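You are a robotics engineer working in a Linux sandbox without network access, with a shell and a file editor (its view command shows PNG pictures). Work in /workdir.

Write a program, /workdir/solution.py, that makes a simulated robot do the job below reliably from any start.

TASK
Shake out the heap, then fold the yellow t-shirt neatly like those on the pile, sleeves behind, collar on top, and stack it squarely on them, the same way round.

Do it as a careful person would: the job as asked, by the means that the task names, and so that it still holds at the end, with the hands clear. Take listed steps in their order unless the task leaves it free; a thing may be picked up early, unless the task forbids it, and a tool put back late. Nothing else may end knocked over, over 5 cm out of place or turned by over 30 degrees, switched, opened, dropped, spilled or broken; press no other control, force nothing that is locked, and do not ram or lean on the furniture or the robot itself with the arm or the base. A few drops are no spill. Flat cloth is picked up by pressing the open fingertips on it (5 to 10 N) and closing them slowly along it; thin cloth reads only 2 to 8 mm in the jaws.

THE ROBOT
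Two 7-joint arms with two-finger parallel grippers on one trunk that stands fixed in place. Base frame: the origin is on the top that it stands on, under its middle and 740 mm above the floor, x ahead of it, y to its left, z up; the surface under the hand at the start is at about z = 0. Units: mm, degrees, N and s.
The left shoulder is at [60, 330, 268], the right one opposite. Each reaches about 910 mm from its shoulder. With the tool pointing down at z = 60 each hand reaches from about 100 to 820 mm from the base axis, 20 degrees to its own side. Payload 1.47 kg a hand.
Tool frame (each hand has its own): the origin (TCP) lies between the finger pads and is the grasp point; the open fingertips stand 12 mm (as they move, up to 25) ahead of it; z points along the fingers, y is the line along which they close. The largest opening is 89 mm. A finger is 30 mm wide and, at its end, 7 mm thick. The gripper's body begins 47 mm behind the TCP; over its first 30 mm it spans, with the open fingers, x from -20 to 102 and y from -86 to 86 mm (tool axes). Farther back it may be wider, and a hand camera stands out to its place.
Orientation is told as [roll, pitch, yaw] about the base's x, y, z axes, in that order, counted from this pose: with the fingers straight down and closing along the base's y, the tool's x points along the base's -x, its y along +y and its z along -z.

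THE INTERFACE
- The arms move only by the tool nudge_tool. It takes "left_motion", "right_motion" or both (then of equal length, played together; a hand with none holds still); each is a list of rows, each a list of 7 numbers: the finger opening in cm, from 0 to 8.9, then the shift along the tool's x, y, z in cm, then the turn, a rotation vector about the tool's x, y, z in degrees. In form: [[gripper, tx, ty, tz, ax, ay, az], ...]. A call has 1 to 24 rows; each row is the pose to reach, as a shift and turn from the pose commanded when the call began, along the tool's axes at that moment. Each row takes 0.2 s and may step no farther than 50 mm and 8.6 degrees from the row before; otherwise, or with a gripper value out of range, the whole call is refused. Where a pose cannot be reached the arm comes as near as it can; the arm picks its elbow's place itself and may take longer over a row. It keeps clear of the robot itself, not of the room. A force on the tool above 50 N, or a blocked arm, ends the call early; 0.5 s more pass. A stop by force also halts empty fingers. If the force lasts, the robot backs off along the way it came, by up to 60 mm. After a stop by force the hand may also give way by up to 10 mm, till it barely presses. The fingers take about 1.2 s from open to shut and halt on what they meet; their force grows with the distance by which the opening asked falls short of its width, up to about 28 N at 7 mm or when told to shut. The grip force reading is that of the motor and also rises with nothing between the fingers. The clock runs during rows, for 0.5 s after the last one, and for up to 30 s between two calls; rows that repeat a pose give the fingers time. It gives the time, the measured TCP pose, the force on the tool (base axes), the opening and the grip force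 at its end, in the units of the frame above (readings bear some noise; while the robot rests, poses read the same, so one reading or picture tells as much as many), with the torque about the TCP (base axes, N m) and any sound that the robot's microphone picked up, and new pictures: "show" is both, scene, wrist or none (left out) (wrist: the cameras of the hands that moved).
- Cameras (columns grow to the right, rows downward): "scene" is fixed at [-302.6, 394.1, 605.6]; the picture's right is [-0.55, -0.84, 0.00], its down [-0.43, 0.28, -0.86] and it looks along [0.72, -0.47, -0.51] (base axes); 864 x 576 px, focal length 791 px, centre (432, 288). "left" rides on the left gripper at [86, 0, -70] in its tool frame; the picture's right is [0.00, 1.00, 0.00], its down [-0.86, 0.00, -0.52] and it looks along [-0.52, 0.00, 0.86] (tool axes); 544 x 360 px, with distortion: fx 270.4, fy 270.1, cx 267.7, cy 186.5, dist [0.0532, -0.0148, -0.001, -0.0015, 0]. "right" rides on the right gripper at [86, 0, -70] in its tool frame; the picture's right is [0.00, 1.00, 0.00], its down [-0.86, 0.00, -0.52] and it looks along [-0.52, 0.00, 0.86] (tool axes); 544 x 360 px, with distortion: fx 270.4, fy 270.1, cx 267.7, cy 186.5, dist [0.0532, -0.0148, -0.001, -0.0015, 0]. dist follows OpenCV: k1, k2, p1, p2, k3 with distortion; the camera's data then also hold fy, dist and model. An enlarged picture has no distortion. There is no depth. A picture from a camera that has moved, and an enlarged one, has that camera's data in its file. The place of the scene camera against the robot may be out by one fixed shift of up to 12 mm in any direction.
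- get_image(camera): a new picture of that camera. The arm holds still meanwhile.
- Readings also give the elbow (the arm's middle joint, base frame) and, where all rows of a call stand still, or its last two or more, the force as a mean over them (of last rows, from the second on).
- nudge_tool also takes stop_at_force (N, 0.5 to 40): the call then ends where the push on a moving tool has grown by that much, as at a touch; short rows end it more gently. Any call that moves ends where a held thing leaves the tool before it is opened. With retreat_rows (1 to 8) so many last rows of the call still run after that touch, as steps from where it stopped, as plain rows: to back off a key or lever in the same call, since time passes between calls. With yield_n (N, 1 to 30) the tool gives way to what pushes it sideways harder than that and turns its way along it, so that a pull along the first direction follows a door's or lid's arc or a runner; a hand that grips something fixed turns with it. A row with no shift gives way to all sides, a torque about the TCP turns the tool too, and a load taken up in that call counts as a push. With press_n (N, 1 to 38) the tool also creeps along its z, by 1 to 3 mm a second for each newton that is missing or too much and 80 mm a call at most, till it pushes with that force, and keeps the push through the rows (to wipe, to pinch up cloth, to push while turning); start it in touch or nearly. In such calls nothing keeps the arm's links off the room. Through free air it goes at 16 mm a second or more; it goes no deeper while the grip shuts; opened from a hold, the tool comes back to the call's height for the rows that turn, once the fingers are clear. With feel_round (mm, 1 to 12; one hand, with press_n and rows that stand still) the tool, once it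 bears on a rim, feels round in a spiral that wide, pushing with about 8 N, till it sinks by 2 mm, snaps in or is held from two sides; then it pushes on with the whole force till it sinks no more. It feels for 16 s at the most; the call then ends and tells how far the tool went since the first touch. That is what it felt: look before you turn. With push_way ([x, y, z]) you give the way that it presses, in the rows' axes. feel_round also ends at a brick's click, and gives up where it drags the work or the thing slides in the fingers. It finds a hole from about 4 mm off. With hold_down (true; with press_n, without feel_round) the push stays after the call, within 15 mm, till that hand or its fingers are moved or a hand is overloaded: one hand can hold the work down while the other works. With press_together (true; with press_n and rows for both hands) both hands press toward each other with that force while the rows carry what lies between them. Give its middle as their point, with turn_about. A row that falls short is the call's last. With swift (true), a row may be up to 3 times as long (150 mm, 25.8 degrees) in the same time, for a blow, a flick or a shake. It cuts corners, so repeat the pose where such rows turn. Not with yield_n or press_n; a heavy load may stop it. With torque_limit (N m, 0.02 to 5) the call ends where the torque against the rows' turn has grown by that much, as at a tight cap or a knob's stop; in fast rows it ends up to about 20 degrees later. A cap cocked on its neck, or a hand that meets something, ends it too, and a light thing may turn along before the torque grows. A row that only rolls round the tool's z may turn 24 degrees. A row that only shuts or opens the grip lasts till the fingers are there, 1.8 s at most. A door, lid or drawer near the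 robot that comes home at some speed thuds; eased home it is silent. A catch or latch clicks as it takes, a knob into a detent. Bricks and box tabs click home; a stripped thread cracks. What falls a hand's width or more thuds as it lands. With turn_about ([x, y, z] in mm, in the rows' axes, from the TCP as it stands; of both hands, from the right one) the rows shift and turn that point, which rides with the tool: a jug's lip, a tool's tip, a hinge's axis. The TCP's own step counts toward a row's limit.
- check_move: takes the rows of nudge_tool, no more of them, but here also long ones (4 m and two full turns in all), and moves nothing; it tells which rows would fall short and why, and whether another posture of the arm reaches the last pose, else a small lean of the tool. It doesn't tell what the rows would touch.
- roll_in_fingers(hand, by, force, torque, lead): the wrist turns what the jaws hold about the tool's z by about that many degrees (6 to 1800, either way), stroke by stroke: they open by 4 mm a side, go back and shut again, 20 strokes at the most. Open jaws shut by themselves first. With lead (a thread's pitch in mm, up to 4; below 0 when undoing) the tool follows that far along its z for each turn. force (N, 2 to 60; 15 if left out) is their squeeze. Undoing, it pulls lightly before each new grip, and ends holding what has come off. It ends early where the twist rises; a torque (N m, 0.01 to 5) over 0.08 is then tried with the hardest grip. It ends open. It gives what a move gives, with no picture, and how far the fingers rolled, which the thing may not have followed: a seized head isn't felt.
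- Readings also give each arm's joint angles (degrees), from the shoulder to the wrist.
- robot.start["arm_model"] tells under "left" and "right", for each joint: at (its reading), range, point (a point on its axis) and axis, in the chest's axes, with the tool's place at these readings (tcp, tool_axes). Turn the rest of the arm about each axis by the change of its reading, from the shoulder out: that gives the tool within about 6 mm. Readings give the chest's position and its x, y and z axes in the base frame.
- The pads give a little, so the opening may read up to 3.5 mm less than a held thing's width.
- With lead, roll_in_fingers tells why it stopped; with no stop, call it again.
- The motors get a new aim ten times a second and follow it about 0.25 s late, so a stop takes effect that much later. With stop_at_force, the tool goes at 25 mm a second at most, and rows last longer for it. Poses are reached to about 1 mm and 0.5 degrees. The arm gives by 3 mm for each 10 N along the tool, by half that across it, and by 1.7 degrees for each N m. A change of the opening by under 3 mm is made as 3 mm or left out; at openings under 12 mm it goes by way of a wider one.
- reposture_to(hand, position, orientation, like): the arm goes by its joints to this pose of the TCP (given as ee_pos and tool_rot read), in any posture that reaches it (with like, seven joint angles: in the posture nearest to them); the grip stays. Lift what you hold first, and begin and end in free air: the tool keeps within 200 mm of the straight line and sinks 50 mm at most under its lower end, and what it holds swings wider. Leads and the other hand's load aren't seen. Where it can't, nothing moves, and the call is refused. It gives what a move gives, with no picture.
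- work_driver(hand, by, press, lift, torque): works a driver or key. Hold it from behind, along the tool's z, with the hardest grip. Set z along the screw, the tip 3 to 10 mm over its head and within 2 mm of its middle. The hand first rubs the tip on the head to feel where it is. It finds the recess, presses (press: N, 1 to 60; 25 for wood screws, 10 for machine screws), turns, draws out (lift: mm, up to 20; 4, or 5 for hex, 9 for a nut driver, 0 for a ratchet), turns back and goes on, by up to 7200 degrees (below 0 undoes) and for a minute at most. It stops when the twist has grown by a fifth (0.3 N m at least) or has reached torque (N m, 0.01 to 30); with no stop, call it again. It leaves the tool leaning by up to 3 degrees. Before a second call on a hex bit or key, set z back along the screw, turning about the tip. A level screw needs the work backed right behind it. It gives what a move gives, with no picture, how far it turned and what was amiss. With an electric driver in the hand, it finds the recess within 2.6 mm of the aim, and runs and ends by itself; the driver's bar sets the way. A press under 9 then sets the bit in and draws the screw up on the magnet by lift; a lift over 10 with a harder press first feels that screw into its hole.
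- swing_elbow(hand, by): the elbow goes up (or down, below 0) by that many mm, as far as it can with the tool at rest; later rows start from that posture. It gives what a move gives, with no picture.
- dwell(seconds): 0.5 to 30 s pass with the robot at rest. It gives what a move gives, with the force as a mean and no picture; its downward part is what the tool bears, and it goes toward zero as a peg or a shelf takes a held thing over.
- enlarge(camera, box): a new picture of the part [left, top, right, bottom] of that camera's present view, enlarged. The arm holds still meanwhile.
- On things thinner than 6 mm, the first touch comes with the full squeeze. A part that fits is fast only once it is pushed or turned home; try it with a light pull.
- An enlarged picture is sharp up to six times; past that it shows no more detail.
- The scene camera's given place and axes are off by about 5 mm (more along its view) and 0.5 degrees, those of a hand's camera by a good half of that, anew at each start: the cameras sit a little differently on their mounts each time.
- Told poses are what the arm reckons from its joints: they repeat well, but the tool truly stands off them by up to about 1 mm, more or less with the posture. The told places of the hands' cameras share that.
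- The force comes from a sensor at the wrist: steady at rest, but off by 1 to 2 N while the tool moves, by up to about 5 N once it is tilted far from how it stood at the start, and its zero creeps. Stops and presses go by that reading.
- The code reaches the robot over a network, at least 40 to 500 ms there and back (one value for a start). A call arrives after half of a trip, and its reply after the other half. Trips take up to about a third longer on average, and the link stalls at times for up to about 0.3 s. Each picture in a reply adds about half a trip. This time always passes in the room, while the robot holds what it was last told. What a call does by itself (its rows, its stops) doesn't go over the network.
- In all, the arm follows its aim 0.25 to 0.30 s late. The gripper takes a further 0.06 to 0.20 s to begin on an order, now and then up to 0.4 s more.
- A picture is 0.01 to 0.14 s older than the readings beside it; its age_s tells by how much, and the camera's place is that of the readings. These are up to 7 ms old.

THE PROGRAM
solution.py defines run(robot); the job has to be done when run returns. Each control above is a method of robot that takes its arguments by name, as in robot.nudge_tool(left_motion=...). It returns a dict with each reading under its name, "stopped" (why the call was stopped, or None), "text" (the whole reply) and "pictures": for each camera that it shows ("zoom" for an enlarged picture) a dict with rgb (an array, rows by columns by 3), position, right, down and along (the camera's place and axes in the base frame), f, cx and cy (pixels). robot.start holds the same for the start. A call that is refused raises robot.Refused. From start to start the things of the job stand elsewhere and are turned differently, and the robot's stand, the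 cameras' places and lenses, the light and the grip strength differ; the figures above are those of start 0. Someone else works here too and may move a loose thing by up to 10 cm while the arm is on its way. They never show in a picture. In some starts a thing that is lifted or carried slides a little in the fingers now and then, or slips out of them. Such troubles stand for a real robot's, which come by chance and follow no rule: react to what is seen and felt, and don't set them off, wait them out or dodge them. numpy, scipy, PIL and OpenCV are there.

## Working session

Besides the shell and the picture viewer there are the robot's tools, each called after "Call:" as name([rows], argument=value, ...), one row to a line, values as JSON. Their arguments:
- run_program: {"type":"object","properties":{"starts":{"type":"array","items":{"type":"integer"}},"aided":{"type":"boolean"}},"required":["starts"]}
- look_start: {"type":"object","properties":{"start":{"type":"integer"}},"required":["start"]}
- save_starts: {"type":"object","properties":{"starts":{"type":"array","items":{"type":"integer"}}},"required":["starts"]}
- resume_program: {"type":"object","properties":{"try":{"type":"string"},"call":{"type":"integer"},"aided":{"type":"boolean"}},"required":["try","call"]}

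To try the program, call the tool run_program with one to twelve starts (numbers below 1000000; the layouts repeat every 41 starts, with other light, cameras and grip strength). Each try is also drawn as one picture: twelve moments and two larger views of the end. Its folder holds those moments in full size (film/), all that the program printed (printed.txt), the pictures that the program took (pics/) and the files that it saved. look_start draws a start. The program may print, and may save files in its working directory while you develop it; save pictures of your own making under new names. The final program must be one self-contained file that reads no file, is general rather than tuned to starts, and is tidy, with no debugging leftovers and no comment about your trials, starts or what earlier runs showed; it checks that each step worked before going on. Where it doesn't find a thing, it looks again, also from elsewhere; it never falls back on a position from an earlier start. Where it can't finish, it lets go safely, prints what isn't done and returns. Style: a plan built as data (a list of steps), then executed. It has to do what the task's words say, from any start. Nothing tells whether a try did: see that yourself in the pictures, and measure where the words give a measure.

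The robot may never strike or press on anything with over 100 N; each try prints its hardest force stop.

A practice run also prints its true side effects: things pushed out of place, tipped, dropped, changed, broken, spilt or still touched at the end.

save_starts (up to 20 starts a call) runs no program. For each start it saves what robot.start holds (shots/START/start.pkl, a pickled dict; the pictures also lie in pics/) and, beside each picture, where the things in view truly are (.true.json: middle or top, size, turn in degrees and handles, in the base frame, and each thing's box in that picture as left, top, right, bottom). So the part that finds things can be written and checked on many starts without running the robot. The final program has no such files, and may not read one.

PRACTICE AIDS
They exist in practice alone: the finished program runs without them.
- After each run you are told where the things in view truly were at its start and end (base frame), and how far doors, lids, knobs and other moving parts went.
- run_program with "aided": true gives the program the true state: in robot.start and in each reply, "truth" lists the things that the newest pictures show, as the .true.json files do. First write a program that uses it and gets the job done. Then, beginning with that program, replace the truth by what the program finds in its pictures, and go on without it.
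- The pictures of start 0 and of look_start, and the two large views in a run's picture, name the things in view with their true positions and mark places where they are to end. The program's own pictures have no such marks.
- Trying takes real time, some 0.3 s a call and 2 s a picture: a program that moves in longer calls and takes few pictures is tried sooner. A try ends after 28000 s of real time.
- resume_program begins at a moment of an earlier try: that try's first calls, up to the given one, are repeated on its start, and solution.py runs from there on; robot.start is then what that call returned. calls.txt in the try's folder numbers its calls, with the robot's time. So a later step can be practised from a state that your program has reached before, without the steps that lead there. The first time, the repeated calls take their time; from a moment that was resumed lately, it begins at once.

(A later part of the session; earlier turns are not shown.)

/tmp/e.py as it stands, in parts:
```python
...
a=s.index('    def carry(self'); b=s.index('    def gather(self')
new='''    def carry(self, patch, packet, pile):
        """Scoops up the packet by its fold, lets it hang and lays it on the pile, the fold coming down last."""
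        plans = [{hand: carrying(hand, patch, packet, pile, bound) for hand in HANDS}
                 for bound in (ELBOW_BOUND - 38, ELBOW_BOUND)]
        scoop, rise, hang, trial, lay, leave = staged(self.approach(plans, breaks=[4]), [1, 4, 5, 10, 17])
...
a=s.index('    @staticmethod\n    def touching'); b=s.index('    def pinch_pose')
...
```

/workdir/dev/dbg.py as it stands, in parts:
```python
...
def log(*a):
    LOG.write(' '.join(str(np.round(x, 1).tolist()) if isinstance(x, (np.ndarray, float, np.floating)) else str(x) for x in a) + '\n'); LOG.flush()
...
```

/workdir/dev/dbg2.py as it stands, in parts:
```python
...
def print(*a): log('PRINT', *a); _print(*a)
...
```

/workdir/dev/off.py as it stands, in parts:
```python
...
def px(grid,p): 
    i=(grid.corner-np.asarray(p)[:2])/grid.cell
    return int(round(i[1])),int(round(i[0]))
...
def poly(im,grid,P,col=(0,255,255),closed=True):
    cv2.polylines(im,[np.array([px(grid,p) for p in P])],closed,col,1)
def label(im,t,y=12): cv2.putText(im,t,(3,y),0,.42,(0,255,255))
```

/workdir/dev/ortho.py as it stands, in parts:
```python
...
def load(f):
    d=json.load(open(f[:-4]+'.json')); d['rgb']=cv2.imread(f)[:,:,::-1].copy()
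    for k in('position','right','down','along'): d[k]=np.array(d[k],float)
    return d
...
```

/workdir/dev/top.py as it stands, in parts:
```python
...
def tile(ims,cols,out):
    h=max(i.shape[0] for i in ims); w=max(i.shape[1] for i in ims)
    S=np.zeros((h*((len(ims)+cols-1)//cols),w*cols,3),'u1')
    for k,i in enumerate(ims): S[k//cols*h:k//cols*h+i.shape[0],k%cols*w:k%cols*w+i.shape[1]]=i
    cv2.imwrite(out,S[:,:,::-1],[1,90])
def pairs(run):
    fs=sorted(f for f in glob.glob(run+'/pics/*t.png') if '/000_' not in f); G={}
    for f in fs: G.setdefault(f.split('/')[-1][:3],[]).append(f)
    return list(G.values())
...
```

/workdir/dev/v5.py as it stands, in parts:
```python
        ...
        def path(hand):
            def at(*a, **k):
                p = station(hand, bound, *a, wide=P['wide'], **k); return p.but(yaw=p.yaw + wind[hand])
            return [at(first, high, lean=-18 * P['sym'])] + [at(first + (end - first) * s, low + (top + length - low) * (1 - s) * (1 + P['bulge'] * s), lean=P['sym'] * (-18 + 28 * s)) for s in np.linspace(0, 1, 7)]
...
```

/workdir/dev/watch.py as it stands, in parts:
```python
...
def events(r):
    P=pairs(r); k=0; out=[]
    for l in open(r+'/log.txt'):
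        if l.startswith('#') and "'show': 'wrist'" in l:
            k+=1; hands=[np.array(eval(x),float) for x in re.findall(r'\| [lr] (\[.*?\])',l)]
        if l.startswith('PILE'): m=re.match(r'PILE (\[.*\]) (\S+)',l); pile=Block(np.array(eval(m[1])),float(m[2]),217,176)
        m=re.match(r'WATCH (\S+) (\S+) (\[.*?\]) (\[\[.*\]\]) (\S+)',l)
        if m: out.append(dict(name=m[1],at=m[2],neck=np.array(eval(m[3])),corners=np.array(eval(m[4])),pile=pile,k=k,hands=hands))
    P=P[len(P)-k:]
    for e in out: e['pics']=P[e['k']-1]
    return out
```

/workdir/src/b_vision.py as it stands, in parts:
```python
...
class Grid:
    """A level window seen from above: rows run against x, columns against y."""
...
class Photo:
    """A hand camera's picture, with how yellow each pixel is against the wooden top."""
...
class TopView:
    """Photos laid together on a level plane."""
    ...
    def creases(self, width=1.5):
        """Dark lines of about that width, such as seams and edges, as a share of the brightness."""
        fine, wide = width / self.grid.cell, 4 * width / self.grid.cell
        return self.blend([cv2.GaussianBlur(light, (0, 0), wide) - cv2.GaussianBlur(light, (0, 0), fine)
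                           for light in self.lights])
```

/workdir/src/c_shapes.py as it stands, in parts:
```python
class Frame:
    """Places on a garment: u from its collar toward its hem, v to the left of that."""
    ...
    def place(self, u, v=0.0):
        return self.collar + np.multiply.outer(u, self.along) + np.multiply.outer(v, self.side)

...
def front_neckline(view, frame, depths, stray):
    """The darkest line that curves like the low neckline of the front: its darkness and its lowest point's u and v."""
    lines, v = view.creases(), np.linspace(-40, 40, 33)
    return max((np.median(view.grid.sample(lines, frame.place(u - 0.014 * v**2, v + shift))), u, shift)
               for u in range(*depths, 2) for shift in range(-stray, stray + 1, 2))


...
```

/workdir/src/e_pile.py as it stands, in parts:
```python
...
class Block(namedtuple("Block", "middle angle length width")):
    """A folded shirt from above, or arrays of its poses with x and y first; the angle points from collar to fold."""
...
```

View /workdir/pics/a.jpg

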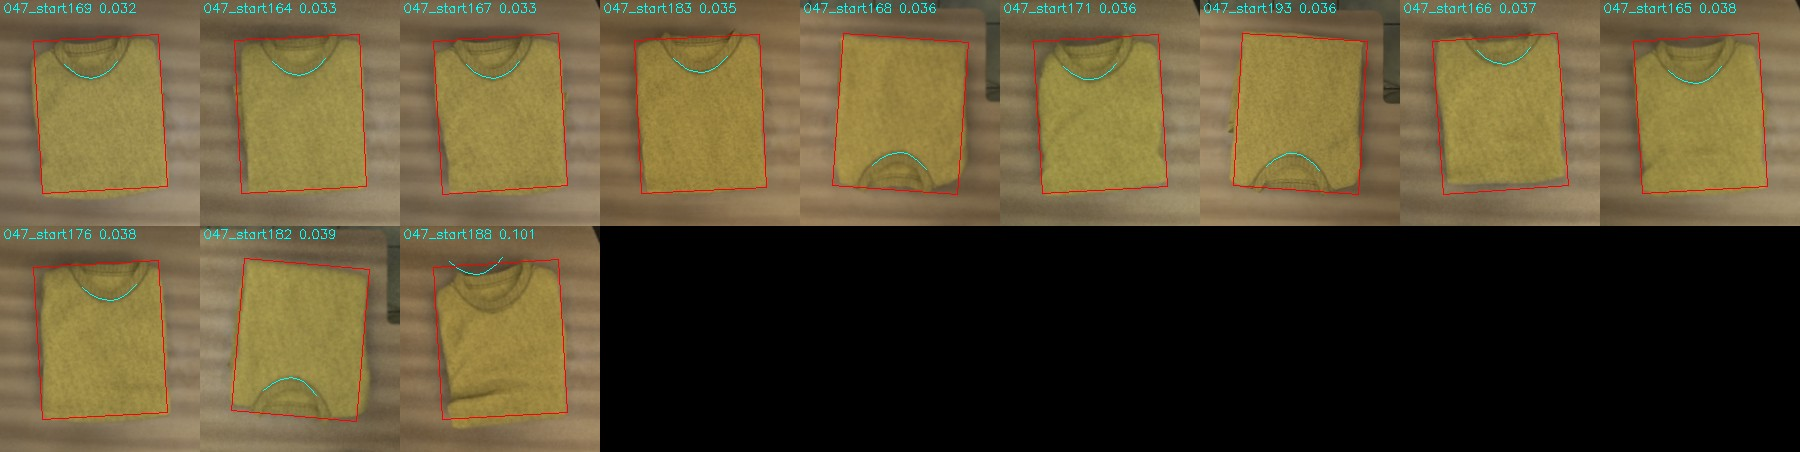

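```bash
cd /workdir && for s in 188 166; do echo "#### $s"; grep -E "=====|FIT|PACKET|BLOCK|STACK|PEEK|LEFT|PRINT|LOOK|FACE|HEM|piles" runs/047_start$s/log.txt | cut -c1-170; done; cat dev/walk.py dev/ends.py
```

```text
#### 188
===== find the pile
BLOCK [299.0, 548.2] 14.2 215.1 172.6
===== shake out the heap
LOOK [209.6, 49.4] 27623
FIT () [-128.4, 43.8] -0.2 miss 75.1 145.1
LOOK [373.2, -13.9] 90799
HEM [240.5, 147.0] [248.0, -153.0] 300.1
===== spread the shirt
HEM [240.5, 147.0] [248.0, -153.0] 300.1
LOOK [287.1, -14.7] 137088
FIT () [500.7, -22.9] 177.9 miss 3.6 10.5
===== turn it face down
FIT () [500.7, -22.9] 177.9 miss 3.6 10.5
FACE down [500.7, -22.9] 177.9 seen False
LOOK [326.7, -37.0] 91192
LOOK [282.7, 11.8] 100508
HEM [422.0, 166.5] [443.0, -133.5] 300.7
HEM [422.0, 166.5] [443.0, -133.5] 300.7
LOOK [349.1, 8.2] 137954
LOOK [316.8, 9.0] 141687
FIT () [102.3, 13.4] -1.1 miss 2.1 4.9
FACE down [102.3, 13.4] -1.1 seen False
===== fold one side in
LOOK [315.7, -26.6] 109532
FIT (1,) [103.1, 20.2] -1.9 miss 1.5 4.0
===== fold the other side in
LOOK [318.7, 13.0] 76331
FIT (1, -1) [104.2, 21.2] -2.1 miss 1.2 4.9
===== fold it in half
LOOK [222.6, 17.3] 37526
BLOCK [220.7, 18.4] -2.0 221.4 178.9
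===== push the pile near
BLOCK [299.5, 549.1] 194.0 215.4 172.9
    piles [([302.0, 549.0, 31.0], -166.0), ([312.0, 561.0, 10.0], -169.0)]
BLOCK [357.2, 250.1] 183.4 214.9 170.5
    piles [([359.0, 249.0, 31.0], -177.0), ([369.0, 251.0, 10.0], -180.0)]
BLOCK [220.7, 18.4] -2.0 221.4 178.9
PACKET True 221.4 178.9 94.7
===== stack the shirt
LOOK [222.5, 17.6] 37564
BLOCK [220.8, 18.8] -1.9 221.4 179.6
PACKET True 221.4 179.6 94.4
PEEK -22 [-99.5, -8.0]
BLOCK [352.3, 245.1] 186.5 238.7 178.9
    piles [([359.0, 249.0, 31.0], -177.0), ([369.0, 251.0, 10.0], -180.0)]
STACK [352.3, 245.1] -173.5 238.7 178.9 over 114.0999984741211
PRINT stack the shirt: it has not come out right
LEFT False ['gather the shirt up', 'push the pile back', 'shake out the heap'] 11
===== gather the shirt up
LOOK [270.5, -14.3] 31313
===== push the pile back
BLOCK [356.6, 250.4] 183.4 214.0 170.6
    piles [([359.0, 249.0, 31.0], -177.0), ([369.0, 251.0, 10.0], -180.0)]
BLOCK [292.6, 549.0] 197.5 214.3 171.2
    piles [([295.0, 550.0, 31.0], -163.0), ([305.0, 552.0, 10.0], -164.0)]
===== shake out the heap
LOOK [270.7, -14.3] 31372
FIT () [-64.7, -19.4] 1.3 miss 90.5 206.3
LOOK [428.2, 6.3] 56862
HEM [311.0, 60.0] [291.5, -46.5] 108.3
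PRINT shake out the heap: it has not come out right
LOOK [426.8, 6.2] 55915
HEM [312.5, 61.5] [293.0, -48.0] 111.2
LEFT False ['shake out the heap', 'spread the shirt', 'turn it face down'] 9
PRINT Not done: shake out the heap
PRINT Not done: spread the shirt
PRINT Not done: turn it face down
PRINT Not done: fold one side in
PRINT Not done: fold the other side in
PRINT Not done: fold it in half
PRINT Not done: push the pile near
PRINT Not done: stack the shirt
#### 166
===== find the pile
BLOCK [359.2, 528.8] 147.4 217.9 174.5
===== shake out the heap
LOOK [217.4, 47.7] 27454
FIT () [-121.7, 45.2] 359.7 miss 78.0 154.6
LOOK [377.2, -27.0] 91449
HEM [246.5, 126.0] [240.5, -181.5] 307.6
===== spread the shirt
HEM [246.5, 126.0] [240.5, -181.5] 307.6
LOOK [294.9, 5.6] 138344
FIT () [509.1, 15.0] 181.8 miss 4.3 15.1
===== turn it face down
FIT () [509.1, 15.0] 181.8 miss 4.3 15.1
FACE down [509.1, 15.0] 181.8 seen False
LOOK [316.3, -37.9] 90292
LOOK [282.2, -21.0] 100685
HEM [441.5, 129.0] [428.0, -175.5] 304.8
HEM [441.5, 129.0] [428.0, -175.5] 304.8
LOOK [344.8, -13.3] 137648
LOOK [306.6, -12.9] 137488
FIT () [92.0, -18.8] 1.8 miss 4.7 11.8
PRINT turn it face down: it has not come out right
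LOOK [306.3, -12.7] 135526
HEM [519.5, 153.0] [516.5, -151.5] 304.5
FIT () [90.5, -13.4] 0.9 miss 5.3 15.3
FIT () [90.5, -13.4] 0.9 miss 5.3 15.3
LEFT False ['turn it face down', 'fold one side in', 'fold the other side in'] 7
===== turn it face down
FIT () [90.5, -13.4] 0.9 miss 5.3 15.3
FACE down [90.5, -13.4] 0.9 seen False
HEM [519.5, 153.0] [516.5, -151.5] 304.5
HEM [519.5, 153.0] [516.5, -151.5] 304.5
LOOK [351.6, -17.8] 137556
LOOK [309.6, -17.3] 138121
FIT () [95.6, -33.0] 4.1 miss 4.3 10.2
FACE down [95.6, -33.0] 4.1 seen False
===== fold one side in
LOOK [311.8, -59.4] 102071
FIT (1,) [96.4, -48.4] 6.8 miss 4.7 18.4
===== fold the other side in
LOOK [314.2, -23.1] 74246
FIT (1, -1) [102.0, -45.6] 5.9 miss 2.0 6.9
===== fold it in half
LOOK [212.1, -33.3] 35811
BLOCK [208.3, -32.6] 4.0 217.4 174.9
===== push the pile near
BLOCK [358.6, 530.2] 147.4 217.0 174.4
    piles [([351.0, 521.0, 31.0], 147.0), ([359.0, 523.0, 10.0], 144.0)]
BLOCK [391.2, 512.0] 157.7 214.1 174.6
    piles [([385.0, 503.0, 31.0], 158.0), ([389.0, 509.0, 10.0], 154.0)]
BLOCK [363.4, 248.9] 183.9 213.9 173.6
    piles [([356.0, 247.0, 31.0], -175.0), ([361.0, 251.0, 10.0], -180.0)]
BLOCK [208.3, -32.6] 4.0 217.4 174.9
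PACKET True 217.4 174.9 94.2
===== stack the shirt
LOOK [212.2, -32.9] 35788
BLOCK [207.9, -32.3] 4.1 215.9 175.1
PACKET True 215.9 175.1 94.7
PEEK 6 [-113.0, 12.6]
BLOCK [370.6, 247.7] 183.0 223.3 178.9
    piles [([356.0, 247.0, 31.0], -175.0), ([361.0, 251.0, 10.0], -180.0)]
STACK [370.6, 247.7] -177.0 223.3 178.9 over 90.9
===== push the pile back
BLOCK [370.7, 247.6] 183.3 222.8 178.9
    piles [([356.0, 247.0, 31.0], -175.0), ([361.0, 251.0, 10.0], -180.0)]
BLOCK [383.5, 535.1] 148.3 222.6 181.1
    piles [([368.0, 526.0, 31.0], 151.0), ([368.0, 528.0, 10.0], 150.0)]
# walk.py cols runs... : the look before each shake or gather, with the pinches marked
import sys,re; sys.path.insert(0,'/workdir/dev')
from stage import *
ims=[]; W=(60,580,-300,300); res=float(os.environ.get('RES',2.3)); first=int(os.environ.get('SKIP',0))
for r in sys.argv[2:]:
    P=[p for p in pairs(r) if len(p)==2]; k=0; step=''; T=None; n=0; pend=False
    def shot(tag,pts=()):
        im,v=picture(P[k-1],W,res)
        for p in pts: cv2.circle(im,px(v.grid,p),4,(255,0,0),1)
        if T:
            for i,c in enumerate(eval(T[1])+[eval(T[3])]): cv2.putText(im,'HHSSN'[i],tuple(np.add(px(v.grid,c),(-3,4)).tolist()),0,.35,(0,0,255))
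        label(im,r.split('start')[-1]+' '+tag); ims.append(im)
    for l in open(r+'/log.txt'):
        if l.startswith('====='): step=l[6:].strip()
        if l.startswith('#') and "'show': 'wrist'" in l and '| l ' in l and '| r ' in l and k<len(P): k+=1
        if l.startswith('    truth'): T=re.match(r'    truth (.*) box (.*) neck (.*) open (\S+) top (\S+)',l)
        if 'press_n' in l and re.search('shake|gather|spread',step):
            n+=1
            if n>first: shot(step[:6]+' w'+','.join(re.findall(r' w([\d.]+)',l)),[eval(x)[:2] for x in re.findall(r'\| [lr] (\[[^]]*\])',l)])
tile(ims,int(sys.argv[1]),'/workdir/pics/a.jpg')
# ends.py runs... : the packet's true corners in the frame of the pile's top shirt (u from its collar edge -114.5 .. fold +114.5)
import sys,re,numpy as np
for r in sys.argv[1:]:
    piles=None; step=''; out=[]
    for l in open(r+'/log.txt'):
        if l.startswith('====='): step=l[6:].strip()
        if l.startswith('BLOCK') and step=='fold it in half': pk=l.strip()[6:]
        if l.startswith('    piles'): piles=eval(l[10:].replace('np.float64',''))
        if l.startswith('    truth') and piles and ('stack' in step or 'back' in step):
            m=re.match(r'    truth (.*) box (.*) neck (.*) open (\S+) top (\S+)',l); own,box,neck=[np.array(eval(m[k])) for k in (1,2,3)]
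            if float(m[5])<55: continue
            c,a=piles[0]; a=np.radians(a); R=np.array([[np.cos(a),np.sin(a)],[-np.sin(a),np.cos(a)]]); loc=lambda p:(p[...,:2]-c[:2])@R.T
            b=loc(box); b=b[np.lexsort((b[:,1],b[:,0]>0))]; n=loc(neck)
            low='' if len(piles)<2 else f' low {np.round(loc(np.array(piles[1][0]))).astype(int).tolist()} {piles[1][1]-piles[0][1]:.0f}'
            out.append(f"   {step[:5]:5} collar end {np.round(b[:2]).astype(int).tolist()} fold end {np.round(b[2:]).astype(int).tolist()} neck {np.round(n).astype(int).tolist()} z{neck[2]:.0f} top {m[5]}{low}")
    print(r[5:],'packet',locals().get('pk')); print('\n'.join(out[:1]+out[-1:]))
```

```bash
cd /workdir && cat dev/off.py dev/stage.py dev/rgbview.py; ls runs/047_start188/pics | tail -50 | tr '\n' ' '; grep -A22 "===== stack" runs/047_start188/log.txt | cut -c1-250; grep -A22 "===== stack" runs/047_start164/log.txt | cut -c1-250
```

```text
import sys,glob,json,os
sys.path.insert(0,'/workdir/dev')
from top import load,pairs,tile
import numpy as np,cv2
def lib(*parts):
    G={'__name__':'lib'}
    for f in sorted(glob.glob('/workdir/src/[a-y]_*.py')):
        if not parts or os.path.basename(f)[0] in parts: exec(compile(open(f).read(),f,'exec'),G)
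    return G
def rgb(view):
    pts=view.grid.points(view.z)
    ims=np.array([p.pick(np.asarray(p.picture['rgb']),pts) for p in view.photos])
    k=view.trust.argmax(0)
    return np.take_along_axis(ims,k[None,:,:,None],0)[0].copy()
def px(grid,p): 
    i=(grid.corner-np.asarray(p)[:2])/grid.cell
    return int(round(i[1])),int(round(i[0]))
def outline(im,mask,col=(255,0,0)):
    cs,_=cv2.findContours(mask.astype('u1'),cv2.RETR_LIST,cv2.CHAIN_APPROX_NONE); cv2.drawContours(im,cs,-1,col,1)
def poly(im,grid,P,col=(0,255,255),closed=True):
    cv2.polylines(im,[np.array([px(grid,p) for p in P])],closed,col,1)
def label(im,t,y=12): cv2.putText(im,t,(3,y),0,.42,(0,255,255))
# stage.py cols res "step name" k runs... : the k-th look (slice) inside that step, from the log's order
import sys,re; sys.path.insert(0,'/workdir/dev')
from off import *
G=lib(); G.pop('__name__'); globals().update(G)
def looks(r):
    P=[p for p in pairs(r) if len(p)==2]; out=[]; step='-'; k=0
    for l in open(r+'/log.txt'):
        if l.startswith('====='): step=l[6:].strip()
        if l.startswith('#') and "'show': 'wrist'" in l and '| l ' in l and '| r ' in l and k<len(P): out.append((step,P[k])); k+=1
    return out
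def picture(p,W,res,z=5):
    v=TopView([Photo(load(f)) for f in p],Grid(W[:2],W[2:],res),z); pts=v.grid.points(z)
    ims=np.array([ph.pick(np.asarray(ph.picture['rgb']),pts) for ph in v.photos]).astype(float)
    both=(v.trust>0).all(0)
    for im in ims: im*=(np.array([150,135,70])/np.median(im[both&v.cloth],0)) if (both&v.cloth).sum()>50 else 1
    im=np.clip((ims*v.trust[...,None]).sum(0)/np.maximum(v.trust.sum(0),1e-12)[...,None],0,255).astype('u1')
    return im,v
if __name__=='__main__':
    cols=int(sys.argv[1]); res=float(sys.argv[2]); sel=eval('slice(%s)'%sys.argv[4]); ims=[]
    W=[int(x) for x in os.environ.get('WIN','50,560,-250,250').split(',')]
    for r in sys.argv[5:]:
        for s,p in [x for x in looks(r) if re.search(sys.argv[3],x[0])][sel]:
            im,v=picture(p,W,res); label(im,r.split('/')[-1][4:]+' '+p[0].split('/')[-1][:3]); ims.append(im)
    tile(ims,cols,'/workdir/pics/a.jpg')
# rgbview.py cols width n runs... : the last n one-hand pictures of each run, cropped round the middle
import sys,glob; sys.path.insert(0,'/workdir/dev')
from off import *
G=lib(); globals().update(G)
cols=int(sys.argv[1]); res=float(sys.argv[2]); sel=eval('slice(%s)'%sys.argv[3]); ims=[]
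for r in sys.argv[4:]:
    for p in [p for p in pairs(r) if len(p)==1][sel]:
        c=load(p[0]); z=55; o=np.array(c['position']); a=np.array(c['along']); m=(o+a*(z-o[2])/a[2])[:2]
        v=TopView([Photo(c)],Grid(m[0]+np.array([-170,170]),m[1]+np.array([-170,170]),res),z)
        im=rgb(v); im=np.clip(im*(150/np.percentile(im,90)),0,255).astype('u1'); label(im,r.split('/')[-1]+' '+p[0].split('/')[-1][:3]); ims.append(im)
tile(ims,cols,'/workdir/pics/a.jpg')
143_left.json 143_left.png 143_right.json 143_right.png 150_left.json 150_left.png 158_left.json 158_left.png 160_left.json 160_left.png 160_right.json 160_right.png 171_left.json 171_left.png 171_right.json 171_right.png 180_left.json 180_left.png 182_left.json 182_left.png 182_right.json 182_right.png 186_left.json 186_left.png 186_right.json 186_right.png 188_left.json 188_left.png 188_right.json 188_right.png 202_left.json 202_left.png 202_right.json 202_right.png 207_left.json 207_left.png 214_left.json 214_left.png 218_left.json 218_left.png 218_right.json 218_right.png 231_left.json 231_left.png 231_right.json 231_right.png 235_left.json 235_left.png 235_right.json 235_right.png ===== stack the shirt
#130 [1686s t=291.6] nudge {'show': 'wrist', 'swift': True}  | l [329, 110, 440] [0, 26, 0] F[0.1, 0.4, 0.6] w88.7 e91 j12,-3,16,84,15,121,-147 | r [329, -109, 439] [0, 26, 0] F[0.4, -0.4, -0.2] w88.7 e98 j66,-3,-35,84,13,120,-144
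#131 [1687s t=293.6] repos {'like': [71, -4, -40, 85, 13, 120, -144]}  | l [329, 110, 440] [0, 26, 0] F[0.0, 0.3, 0.7] w88.7 e97 j66,-4,-35,85,13,120,-144
    truth [[210.0, 55.0, 50.0], [201.0, -21.0, 53.0], [218.0, -16.0, 15.0], [230.0, 65.0, 11.0]] box [[116.0, -68.0, 11.0], [328.0, -70.0, 16.0], [325.0, 107.0, 23.0], [133.0, 116.0, 5.0]] neck [114.0, 17.0, 2.0] open 0.3 top 53.0
LOOK [222.5, 17.6] 37564
BLOCK [220.8, 18.8] -1.9 221.4 179.6
PACKET True 221.4 179.6 94.4
    rooms [-31, 17, 20] 0.3s
#133 [1690s t=297.3] nudge {'swift': True}  | l [317, 131, 200] [20, -10, 119] F[0.4, 0.3, 0.6] w50.0 e61 j44,-12,-14,133,10,77,-32 | r [318, -116, 200] [-20, -9, -121] F[0.4, 0.0, -0.3] w50.0 e65 j45,-11,-14,132,11,76,-30
#134 [1693s t=300.4] nudge {'swift': True}  | l [301, 84, 126] [-45, -5, -90] F[0.2, 0.6, 1.1] w50.0 e158 j45,15,-17,121,26,87,104 | r [304, -52, 127] [45, -5, 86] F[0.4, 0.0, -0.2] w50.0 e160 j48,17,-18,118,31,86,108
#135 [1694s t=301.6] nudge   | l [336, 82, 42] [-45, -4, -90] F[0.1, 0.8, 1.2] w50.0 e210 j42,30,-15,115,29,80,98 | r [337, -52, 42] [45, -5, 86] F[0.1, -0.2, -0.2] w50.0 e211 j44,32,-16,112,34,80,101
#136 [1703s t=303.0] nudge   | l [301, 84, 42] [-45, -4, -90] F[0.3, 0.6, 1.2] w50.0 e192 j44,26,-15,122,30,77,98 | r [304, -52, 41] [45, -5, 86] F[0.5, 0.0, -0.3] w50.0 e194 j47,28,-15,119,35,77,101
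#137 [1724s t=305.4] nudge   | l [301, 84, 42] [-45, -5, -90] F[0.3, 0.4, 1.3] w8.7 e193 j44,26,-15,122,30,77,98 | r [304, -51, 41] [45, -5, 86] F[0.3, 0.1, -0.1] w7.2 e194 j47,28,-15,119,35,77,101
#138 [1759s t=308.7] nudge   | l [310, 87, 320] [-18, -5, -91] F[0.3, -1.2, 0.3] w8.4 e49 j50,-16,-14,118,10,90,125 | r [304, -54, 320] [18, -5, 87] F[-0.1, 1.6, -0.6] w7.2 e57 j55,-14,-14,116,12,88,132
#139 [1785s t=312.9] nudge   | l [501, 326, 319] [0, -5, -86] F[0.7, -1.6, 0.1] w8.0 e73 j36,-9,-35,111,0,77,95 | r [503, 184, 320] [-18, -4, 94] F[0.2, 1.9, -0.5] w7.2 e167 j59,31,-10,66,-6,69,139
#140 [1807s t=316.0] nudge {'show': 'wrist'}  | l [329, 316, 189] [-6, -5, -86] F[1.0, -1.3, 0.1] w8.0 e-54 j29,-38,-27,153,-12,68,106 | r [335, 174, 189] [0, -5, 94] F[0.4, 1.9, -0.1] w7.2 e127 j63,18,-2,101,4,56,145
NECK 54.1 -48 -22
PEEK -22 [-99.5, -8.0]
#141 [1831s t=319.6] nudge   | l [506, 312, 320] [0, -5, -89] F[0.5, -1.3, 0.1] w8.0 e80 j36,-8,-34,109,0,77,93 | r [500, 171, 319] [-17, -3, 92] F[0.4, 1.8, -0.5] w7.2 e163 j58,28,-9,69,-7,69,142
#142 [1865s t=323.9] nudge   | l [279, 308, 87] [-9, -4, -88] F[2.5, -1.2, 7.2] w8.0 e-37 j28,-34,-31,168,-15,52,104 | r [276, 168, 83] [0, -5, 91] F[0.7, 0.3, 1.4] w7.2 e119 j68,22,-2,116,4,38,152
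#143 [1884s t=327.1] nudge   | l [252, 307, 190] [-22, -3, -89] F[0.2, 0.5, 0.3] w35.5 e-56 j30,-39,-26,153,-7,85,106 | r [246, 166, 183] [0, -5, 90] F[0.1, -0.1, -0.1] w35.5 e97 j70,11,-2,113,3,52,156
#145 [1887s t=331.6] nudge {'swift': True}  | r [403, -300, 399] [-4, 9, -25] F[0.1, -0.2, -0.3] w88.7 e89 j85,-36,-53,102,-23,109,-122
#146 [1891s t=337.6] repos {'like': [6, 0, 0, 88, 8, 119, -162]}  | l [400, 257, 400] [0, 28, 10] F[0.1, 0.6, 0.5] w35.5 e109 j14,-1,-8,88,8,119,-162
===== stack the shirt
#116 [1346s t=248.9] nudge {'show': 'wrist', 'swift': True}  | l [329, 110, 440] [0, 26, 0] F[0.7, 0.3, -0.3] w88.8 e92 j12,-3,16,84,15,121,-147 | r [330, -109, 440] [0, 26, 0] F[0.1, -0.3, -0.2] w88.8 e99 j65,-3,-35,84,13,120,-144
#117 [1347s t=250.9] repos {'like': [71, -4, -40, 85, 13, 120, -144]}  | l [329, 110, 441] [0, 26, 0] F[0.6, 0.2, -0.1] w88.8 e98 j68,-4,-37,84,13,120,-144
    truth [[209.0, 23.0, 55.0], [217.0, -60.0, 51.0], [221.0, -70.0, 9.0], [252.0, -10.0, 10.0]] box [[117.0, 65.0, 4.0], [128.0, -104.0, 6.0], [330.0, -100.0, 10.0], [322.0, 78.0, 4.0]] neck [115.0, -14.0, 2.0] open 0.3 top 55.0
LOOK [219.5, -17.9] 35809
BLOCK [215.2, -17.6] 2.6 212.0 176.1
PACKET True 212.0 176.1 95.9
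    rooms [-33, 21] 0.2s
#119 [1351s t=256.8] nudge {'swift': True}  | l [292, 52, 126] [-45, -4, -86] F[0.7, 0.6, 0.0] w50.0 e168 j28,15,5,121,27,82,112 | r [300, -80, 126] [45, -4, 91] F[0.3, -0.3, -0.3] w50.0 e169 j28,15,3,121,23,85,107
#120 [1355s t=258.2] nudge   | l [326, 53, 42] [-45, -4, -85] F[1.1, 0.5, -0.3] w50.0 e225 j27,29,4,116,26,74,108 | r [333, -78, 42] [45, -4, 91] F[0.2, -0.1, -0.2] w50.0 e227 j27,29,2,115,22,77,103
#121 [1362s t=259.7] nudge   | l [293, 52, 42] [-45, -4, -85] F[1.1, 0.7, -0.2] w50.0 e208 j28,25,5,123,28,71,108 | r [300, -80, 42] [45, -4, 91] F[0.4, -0.1, 0.1] w50.0 e209 j28,25,3,122,24,74,103
#122 [1378s t=261.9] nudge   | l [293, 51, 42] [-45, -4, -86] F[1.0, 0.3, -0.3] w7.0 e209 j28,25,5,123,28,71,108 | r [300, -80, 42] [45, -5, 91] F[0.0, 0.0, 0.0] w6.3 e211 j28,25,3,122,24,74,103
#123 [1409s t=265.2] nudge   | l [296, 55, 321] [-18, -5, -87] F[0.7, -1.8, -0.4] w6.7 e32 j29,-15,8,117,17,89,128 | r [301, -82, 321] [18, -5, 92] F[0.0, 1.8, -0.5] w5.9 e29 j29,-16,6,118,15,91,121
#124 [1452s t=269.6] nudge   | l [494, 320, 319] [0, -5, -87] F[0.1, -2.1, 0.1] w6.7 e66 j15,-9,-15,112,3,77,93 | r [495, 181, 320] [-16, -4, 94] F[0.1, 1.7, -0.1] w5.9 e188 j44,30,13,66,-17,72,145
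#125 [1484s t=272.7] nudge {'show': 'wrist'}  | l [322, 310, 188] [-8, -5, -87] F[0.7, -1.6, 0.2] w6.7 e-56 j14,-34,-13,153,-2,68,98 | r [325, 172, 189] [0, -5, 93] F[0.2, 1.4, -0.2] w5.9 e148 j44,18,19,102,-4,56,152
NECK 46.3 -80 2
PEEK 2 [-126.3, 2.9]
#126 [1514s t=276.4] nudge   | l [494, 320, 319] [0, -5, -87] F[0.0, -1.2, 0.0] w6.7 e67 j14,-9,-14,112,3,77,92 | r [496, 183, 320] [-16, -4, 94] F[0.1, 0.7, -0.3] w5.9 e190 j45,31,12,64,-17,73,144
#127 [1553s t=280.7] nudge   | l [268, 308, 85] [-11, -4, -86] F[1.4, -1.3, 2.8] w7.0 e-42 j14,-31,-14,169,-3,52,98 | r [268, 170, 84] [0, -5, 93] F[-0.1, 1.1, 1.9] w5.9 e149 j50,22,18,116,-7,38,159
#128 [1577s t=283.9] nudge   | l [242, 307, 190] [-24, -4, -86] F[0.5, 0.2, -0.3] w35.9 e-63 j15,-36,-13,153,0,86,99 | r [242, 167, 182] [0, -5, 93] F[0.3, -0.1, -0.3] w35.9 e114 j50,12,20,112,-3,52,158
    rooms [20] 0.0s
#130 [1580s t=288.5] nudge {'swift': True}  | r [401, -299, 400] [-4, 9, -25] F[0.1, -0.1, -0.1] w88.8 e45 j52,-21,-36,103,-9,103,-139
#131 [1584s t=294.4] repos {'like': [7, -2, 0, 90, 8, 119, -162]}  | l [392, 253, 400] [0, 28, 9] F[0.8, 0.5, -0.1] w36.3 e104 j12,-2,-5,90,8,119,-162
```

```bash
cd /workdir && python - <<'E'
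import cv2,numpy as np,glob
ims=[]
for r,ns in (('runs/047_start188',['160_left','171_left','171_right','180_left']),('runs/047_start164',None)):
    if ns is None:
        fs=sorted(glob.glob(r+'/pics/*.png')); print([f[-13:] for f in fs][-12:]); ns=[f.split('/')[-1][:-4] for f in (fs[-8],fs[-6],fs[-5],fs[-4])]
    ims.append(np.hstack([cv2.imread(f'{r}/pics/{n}.png') for n in ns]))
im=np.vstack(ims); im=np.clip(im*(190/np.percentile(im,95)),0,255).astype('u1'); cv2.imwrite('pics/a.jpg',cv2.resize(im,None,fx=.85,fy=.85))
E
```

```text
['114_right.png', '/129_left.png', '129_right.png', '/136_left.png', '/143_left.png', '/145_left.png', '145_right.png', '/155_left.png', '155_right.png', '/164_left.png', '/166_left.png', '/173_left.png']
```

View /workdir/pics/a.jpg

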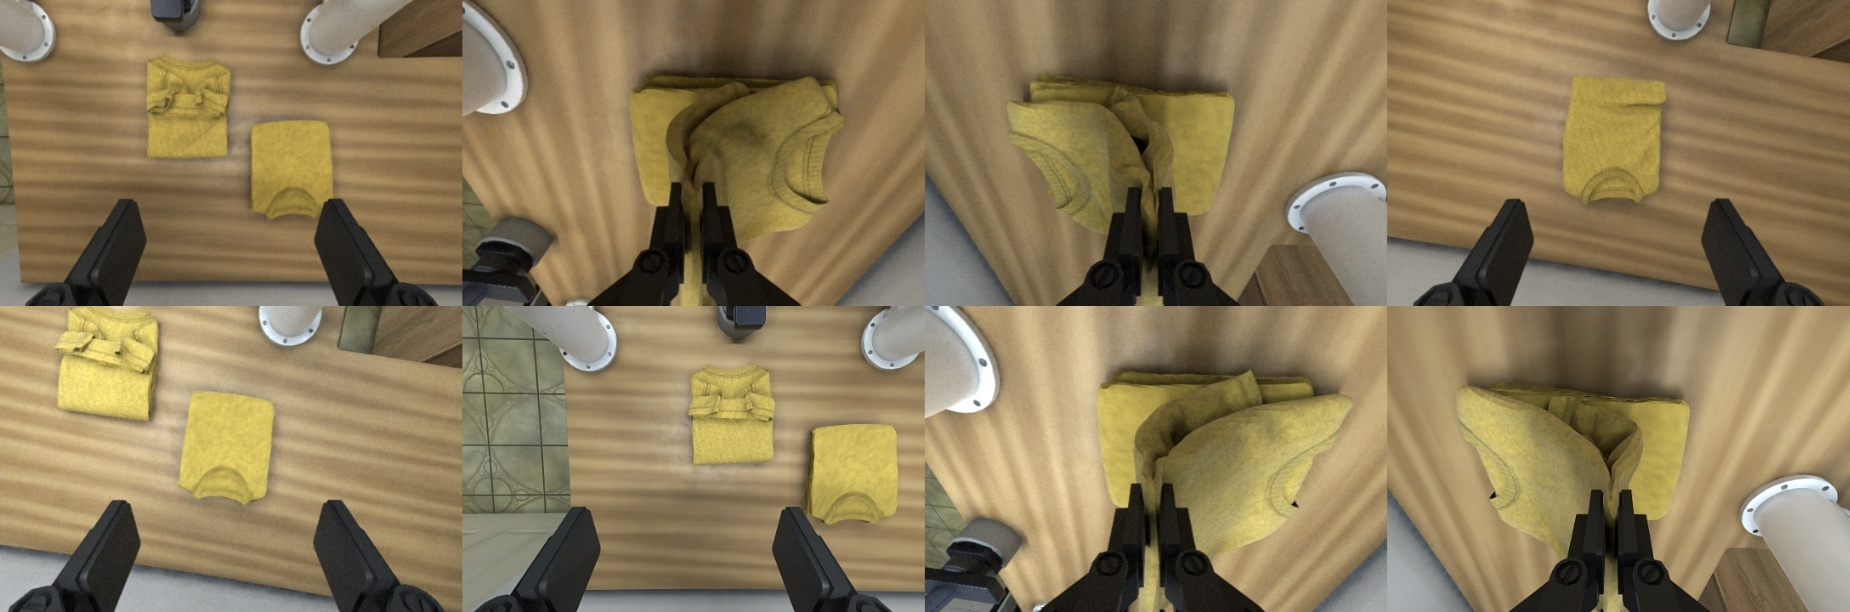

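```bash
cd /workdir && cat > /tmp/peek.py <<'E'
import sys,re; sys.path.insert(0,'/workdir/dev')
from stage import *
res={}
ims=[]
for r in sys.argv[1:]:
    P=[p for p in pairs(r) if len(p)==2]; k=0
    for l in open(r+'/log.txt'):
        if l.startswith('#') and "'show': 'wrist'" in l and '| l ' in l and '| r ' in l: k+=1
        if l.startswith('PILE'): m=re.match(r'PILE (\[.*\]) (\S+)',l); pile=Block(np.array(eval(m[1])),float(m[2]),217,176)
        if l.startswith('PEEK'):
            true=eval(l[l.index('['):]); ph=[Photo(load(f)) for f in P[k-1]]; out=[]
            grid=Grid(*(pile.middle[:,None]+[-170,170]),1.5); fr=Frame(pile.middle,pile.angle)
            for z in (48,55,62,69,76,83):
                v=TopView(ph,grid,z); a=front_neckline(v,fr,(-96,-24),44); out.append((z,round(a[0]*1000),a[1],a[2]))
                res.setdefault(z,[]).append(a[2]-true[1])
            b=max(out,key=lambda o:o[1]); res.setdefault('best',[]).append(b[3]-true[1])
            print(r[5:],true,b,out)
            v=TopView(ph,grid,b[0]); im=np.clip(128-v.creases()*1500,0,255).astype('u1'); im=cv2.cvtColor(im,cv2.COLOR_GRAY2RGB); w=np.linspace(-40,40,9); poly(im,grid,fr.place(b[2]-.014*w**2,w+b[3]),closed=False); cv2.circle(im,px(grid,fr.place(*true)),3,(255,0,0)); label(im,r[14:]); ims.append(im)
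for z,e in res.items(): print(z,np.mean(e).round(1),np.std(e).round(1))
tile(ims,6,'/workdir/pics/a.jpg')
E
python /tmp/peek.py runs/047_*
for r in runs/04[4-7]_*; do echo "$r $(grep -A12 '===== stack' $r/log.txt | grep -oE ' w[0-9]\.[0-9]| w1[0-9]\.[0-9]' | head -4 | tr '\n' ' ') $(grep -m1 -E '^STACK' $r/log.txt | awk '{print $NF}')"; done
```

```text
047_start164 [-126.3, 2.9] (55, 47, -80, 2) [(48, 38, -84, -6), (55, 47, -80, 2), (62, 33, -78, 4), (69, 24, -74, 14), (76, 23, -70, 22), (83, 22, -90, 6)]
047_start165 [-111.5, 10.9] (55, 63, -52, 8) [(48, 36, -58, 10), (55, 63, -52, 8), (62, 43, -52, 12), (69, 34, -48, -4), (76, 36, -46, -10), (83, 33, -44, -16)]
047_start166 [-113.0, 12.6] (62, 55, -96, 12) [(48, 20, -86, 12), (55, 30, -82, 6), (62, 55, -96, 12), (69, 38, -92, 6), (76, 35, -90, -40), (83, 31, -86, -42)]
047_start167 [-124.0, -11.6] (48, 56, -78, -18) [(48, 56, -78, -18), (55, 39, -74, -10), (62, 35, -74, -10), (69, 35, -96, -22), (76, 28, -90, -44), (83, 25, -86, -38)]
047_start168 [-120.8, 9.2] (48, 40, -86, -4) [(48, 40, -86, -4), (55, 26, -78, 10), (62, 27, -76, 8), (69, 31, -76, 8), (76, 26, -66, -8), (83, 29, -96, -42)]
047_start169 [-126.2, -5.2] (48, 35, -84, -16) [(48, 35, -84, -16), (55, 29, -78, -6), (62, 33, -78, -6), (69, 28, -76, -8), (76, 26, -94, -44), (83, 28, -88, -44)]
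047_start171 [-120.2, 2.6] (55, 45, -64, 6) [(48, 33, -68, 10), (55, 45, -64, 6), (62, 45, -62, 2), (69, 31, -94, 0), (76, 29, -52, 20), (83, 26, -54, -18)]
047_start176 [-121.4, 14.7] (55, 53, -68, 6) [(48, 42, -72, 0), (55, 53, -68, 6), (62, 36, -64, 14), (69, 29, -62, 6), (76, 22, -90, -44), (83, 29, -84, -40)]
047_start182 [-123.0, 7.8] (62, 38, -70, 8) [(48, 27, -82, 8), (55, 32, -78, -2), (62, 38, -70, 8), (69, 35, -70, 8), (76, 25, -92, -2), (83, 33, -96, -28)]
047_start183 [-120.3, 14.9] (48, 35, -88, 28) [(48, 35, -88, 28), (55, 26, -84, 22), (62, 23, -78, 12), (69, 25, -96, -34), (76, 24, -90, -38), (83, 20, -82, -36)]
047_start188 [-99.5, -8.0] (48, 54, -50, -22) [(48, 54, -50, -22), (55, 54, -48, -22), (62, 48, -44, -10), (69, 41, -44, -8), (76, 31, -38, 6), (83, 35, -40, -42)]
047_start193 [-123.4, -1.9] (55, 42, -84, -12) [(48, 21, -90, -16), (55, 42, -84, -12), (62, 41, -78, -10), (69, 25, -74, -12), (76, 21, -94, -14), (83, 21, -66, -30)]
48 -5.2 8.8
55 -3.4 6.1
62 -1.1 2.5
69 -7.9 13.9
76 -20.4 26.5
83 -34.9 16.2
best -4.2 7.5
runs/044_start125  14.4
runs/044_start42  
runs/044_start47  
runs/044_start48  w7.7  w7.7  w7.3  w7.3  16.5
runs/044_start53  w7.2  w5.6  w6.8  w5.6  19.2
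runs/044_start55  
runs/044_start56  
runs/044_start60  
runs/044_start61  
runs/044_start62  
runs/044_start65  w8.0  w8.0  w7.6  w8.0  16.3
runs/044_start84  w7.6  w6.9  w7.1  w6.4  16.9
runs/045_start42  w8.5  w7.5  152.4
runs/045_start47  w7.5  w7.2  w7.2  w6.8  64.1
runs/045_start49  w7.2  w6.3  w7.2  w6.3  60.3
runs/045_start51  w7.2  w7.5  w7.2  w7.5  71.0
runs/045_start55  w7.5  w6.8  w7.5  w6.8  123.8
runs/045_start56  w7.5  w5.4  w7.5  w5.4  104.8
runs/045_start60  w7.6  w7.6  w7.2  w7.6  85.7
runs/045_start61  w7.8  w7.8  w7.1  w7.1  83.80000305175781
runs/045_start62  w7.6  w7.6  w7.2  w7.2  60.099998474121094
runs/045_start66  w7.9  w7.7  w7.7  w7.7  58.79999923706055
runs/045_start67  
runs/045_start89  w7.2  w7.2  w6.8  w6.8  118.2
runs/046_start123  w7.2  w6.8  w7.2  w6.5  80.6
runs/046_start124  w7.1  w7.5  w7.1  w7.1  133.3
runs/046_start126  w8.1  w6.0  w8.1  w6.0  95.5
runs/046_start128  w7.1  w7.5  w6.8  w7.1  63.6
runs/046_start129  w7.2  w7.2  w7.2  w7.2  93.1
runs/046_start130  w6.5  w6.0  w6.0  w6.0  109.1
runs/046_start135  w6.9  w7.6  w6.4  w7.1  95.2
runs/046_start136  w7.2  w6.3  w7.2  w6.3  77.0
runs/046_start137  w8.0  w8.0  w8.0  w7.6  104.8
runs/046_start138  w7.2  w6.9  w6.9  w6.3  68.0
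runs/046_start142  w8.0  w6.8  w7.6  w6.8  161.9
runs/046_start143  w6.4  w8.1  124.8
runs/047_start164  w7.0  w6.3  w6.7  w5.9  49.6
runs/047_start165  w7.6  w8.0  w7.6  w7.6  54.2
runs/047_start166  w7.5  w7.2  90.9
runs/047_start167  w7.7  w7.7  w7.3  w7.3  60.7
runs/047_start168  w6.8  w7.6  65.0
runs/047_start169  w7.4  w7.4  w7.0  w7.0  77.0
runs/047_start171  w7.6  w7.2  w7.2  w6.8  57.1
runs/047_start176  w7.2  w8.0  w7.2  w7.6  95.2
runs/047_start182  w7.9  w6.3  w7.6  w5.9  87.2
runs/047_start183  w7.3  w6.8  w7.3  w6.5  53.4
runs/047_start188  w8.7  w7.2  114.0999984741211
runs/047_start193  w7.7  w6.8  w7.3  w6.8  74.1
```

View /workdir/pics/a.jpg

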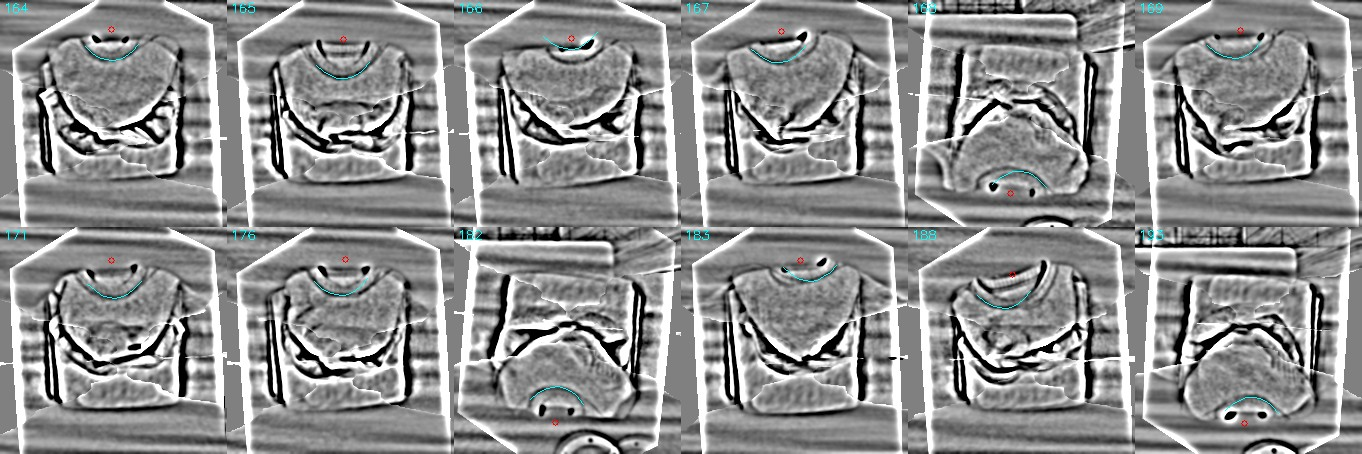

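```bash
cd /workdir && sed -e 's/(48,55,62,69,76,83)/(56,58,60,62,64,66)/; s/(-96,-24)/(-84,-24)/' /tmp/peek.py > /tmp/peek2.py && python /tmp/peek2.py runs/047_*; awk 'length>120{print FILENAME": "FNR": "length}' src/*.py | wc -l; awk 'length>125{print FILENAME": "FNR": "length}' src/*.py
```

```text
047_start164 [-126.3, 2.9] (56, 42, -80, 2) [(56, 42, -80, 2), (58, 39, -80, 2), (60, 37, -80, 2), (62, 33, -78, 4), (64, 34, -78, 4), (66, 33, -78, 4)]
047_start165 [-111.5, 10.9] (56, 59, -52, 8) [(56, 59, -52, 8), (58, 53, -54, 8), (60, 47, -52, 4), (62, 43, -52, 12), (64, 36, -50, 2), (66, 35, -50, 0)]
047_start166 [-113.0, 12.6] (58, 46, -80, 6) [(56, 36, -80, 8), (58, 46, -80, 6), (60, 40, -76, 12), (62, 40, -74, 18), (64, 42, -74, 18), (66, 33, -72, 18)]
047_start167 [-124.0, -11.6] (58, 48, -74, -12) [(56, 40, -74, -10), (58, 48, -74, -12), (60, 44, -74, -12), (62, 35, -74, -10), (64, 30, -72, -10), (66, 26, -72, -10)]
047_start168 [-120.8, 9.2] (60, 31, -76, 8) [(56, 25, -78, 8), (58, 26, -76, 10), (60, 31, -76, 8), (62, 27, -76, 8), (64, 28, -76, 8), (66, 29, -76, 6)]
047_start169 [-126.2, -5.2] (66, 35, -76, -2) [(56, 34, -78, -6), (58, 33, -78, -6), (60, 32, -78, -6), (62, 33, -78, -6), (64, 34, -78, -6), (66, 35, -76, -2)]
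047_start171 [-120.2, 2.6] (58, 50, -62, 4) [(56, 44, -64, 6), (58, 50, -62, 4), (60, 50, -62, 2), (62, 45, -62, 2), (64, 38, -62, 4), (66, 35, -62, 0)]
047_start176 [-121.4, 14.7] (56, 49, -68, 6) [(56, 49, -68, 6), (58, 38, -64, 14), (60, 34, -64, 12), (62, 36, -64, 14), (64, 35, -64, 14), (66, 31, -62, 6)]
047_start182 [-123.0, 7.8] (62, 38, -70, 8) [(56, 35, -76, 2), (58, 36, -74, 14), (60, 36, -72, 8), (62, 38, -70, 8), (64, 38, -70, 8), (66, 37, -70, 8)]
047_start183 [-120.3, 14.9] (60, 25, -80, 12) [(56, 23, -84, 22), (58, 22, -82, 10), (60, 25, -80, 12), (62, 23, -78, 12), (64, 20, -80, 12), (66, 17, -78, 12)]
047_start188 [-99.5, -8.0] (60, 53, -46, -14) [(56, 44, -46, -18), (58, 50, -48, -4), (60, 53, -46, -14), (62, 48, -44, -10), (64, 51, -44, -8), (66, 51, -44, -8)]
047_start193 [-123.4, -1.9] (60, 41, -80, -10) [(56, 38, -82, -10), (58, 33, -80, -8), (60, 41, -80, -10), (62, 41, -78, -10), (64, 38, -78, -6), (66, 34, -78, -8)]
56 -2.6 4.9
58 -0.9 3.7
60 -2.6 2.7
62 -0.6 3.0
64 -0.7 3.4
66 -1.9 4.6
best -2.7 3.7
23
src/a_arms.py: 275: 126
src/c_shapes.py: 71: 127
src/e_pile.py: 24: 134
src/e_pile.py: 53: 126
src/e_pile.py: 142: 134
src/e_pile.py: 196: 128
src/f_folder.py: 56: 126
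src/f_folder.py: 66: 126
src/f_folder.py: 150: 126
src/f_folder.py: 151: 126
src/f_folder.py: 173: 126
```

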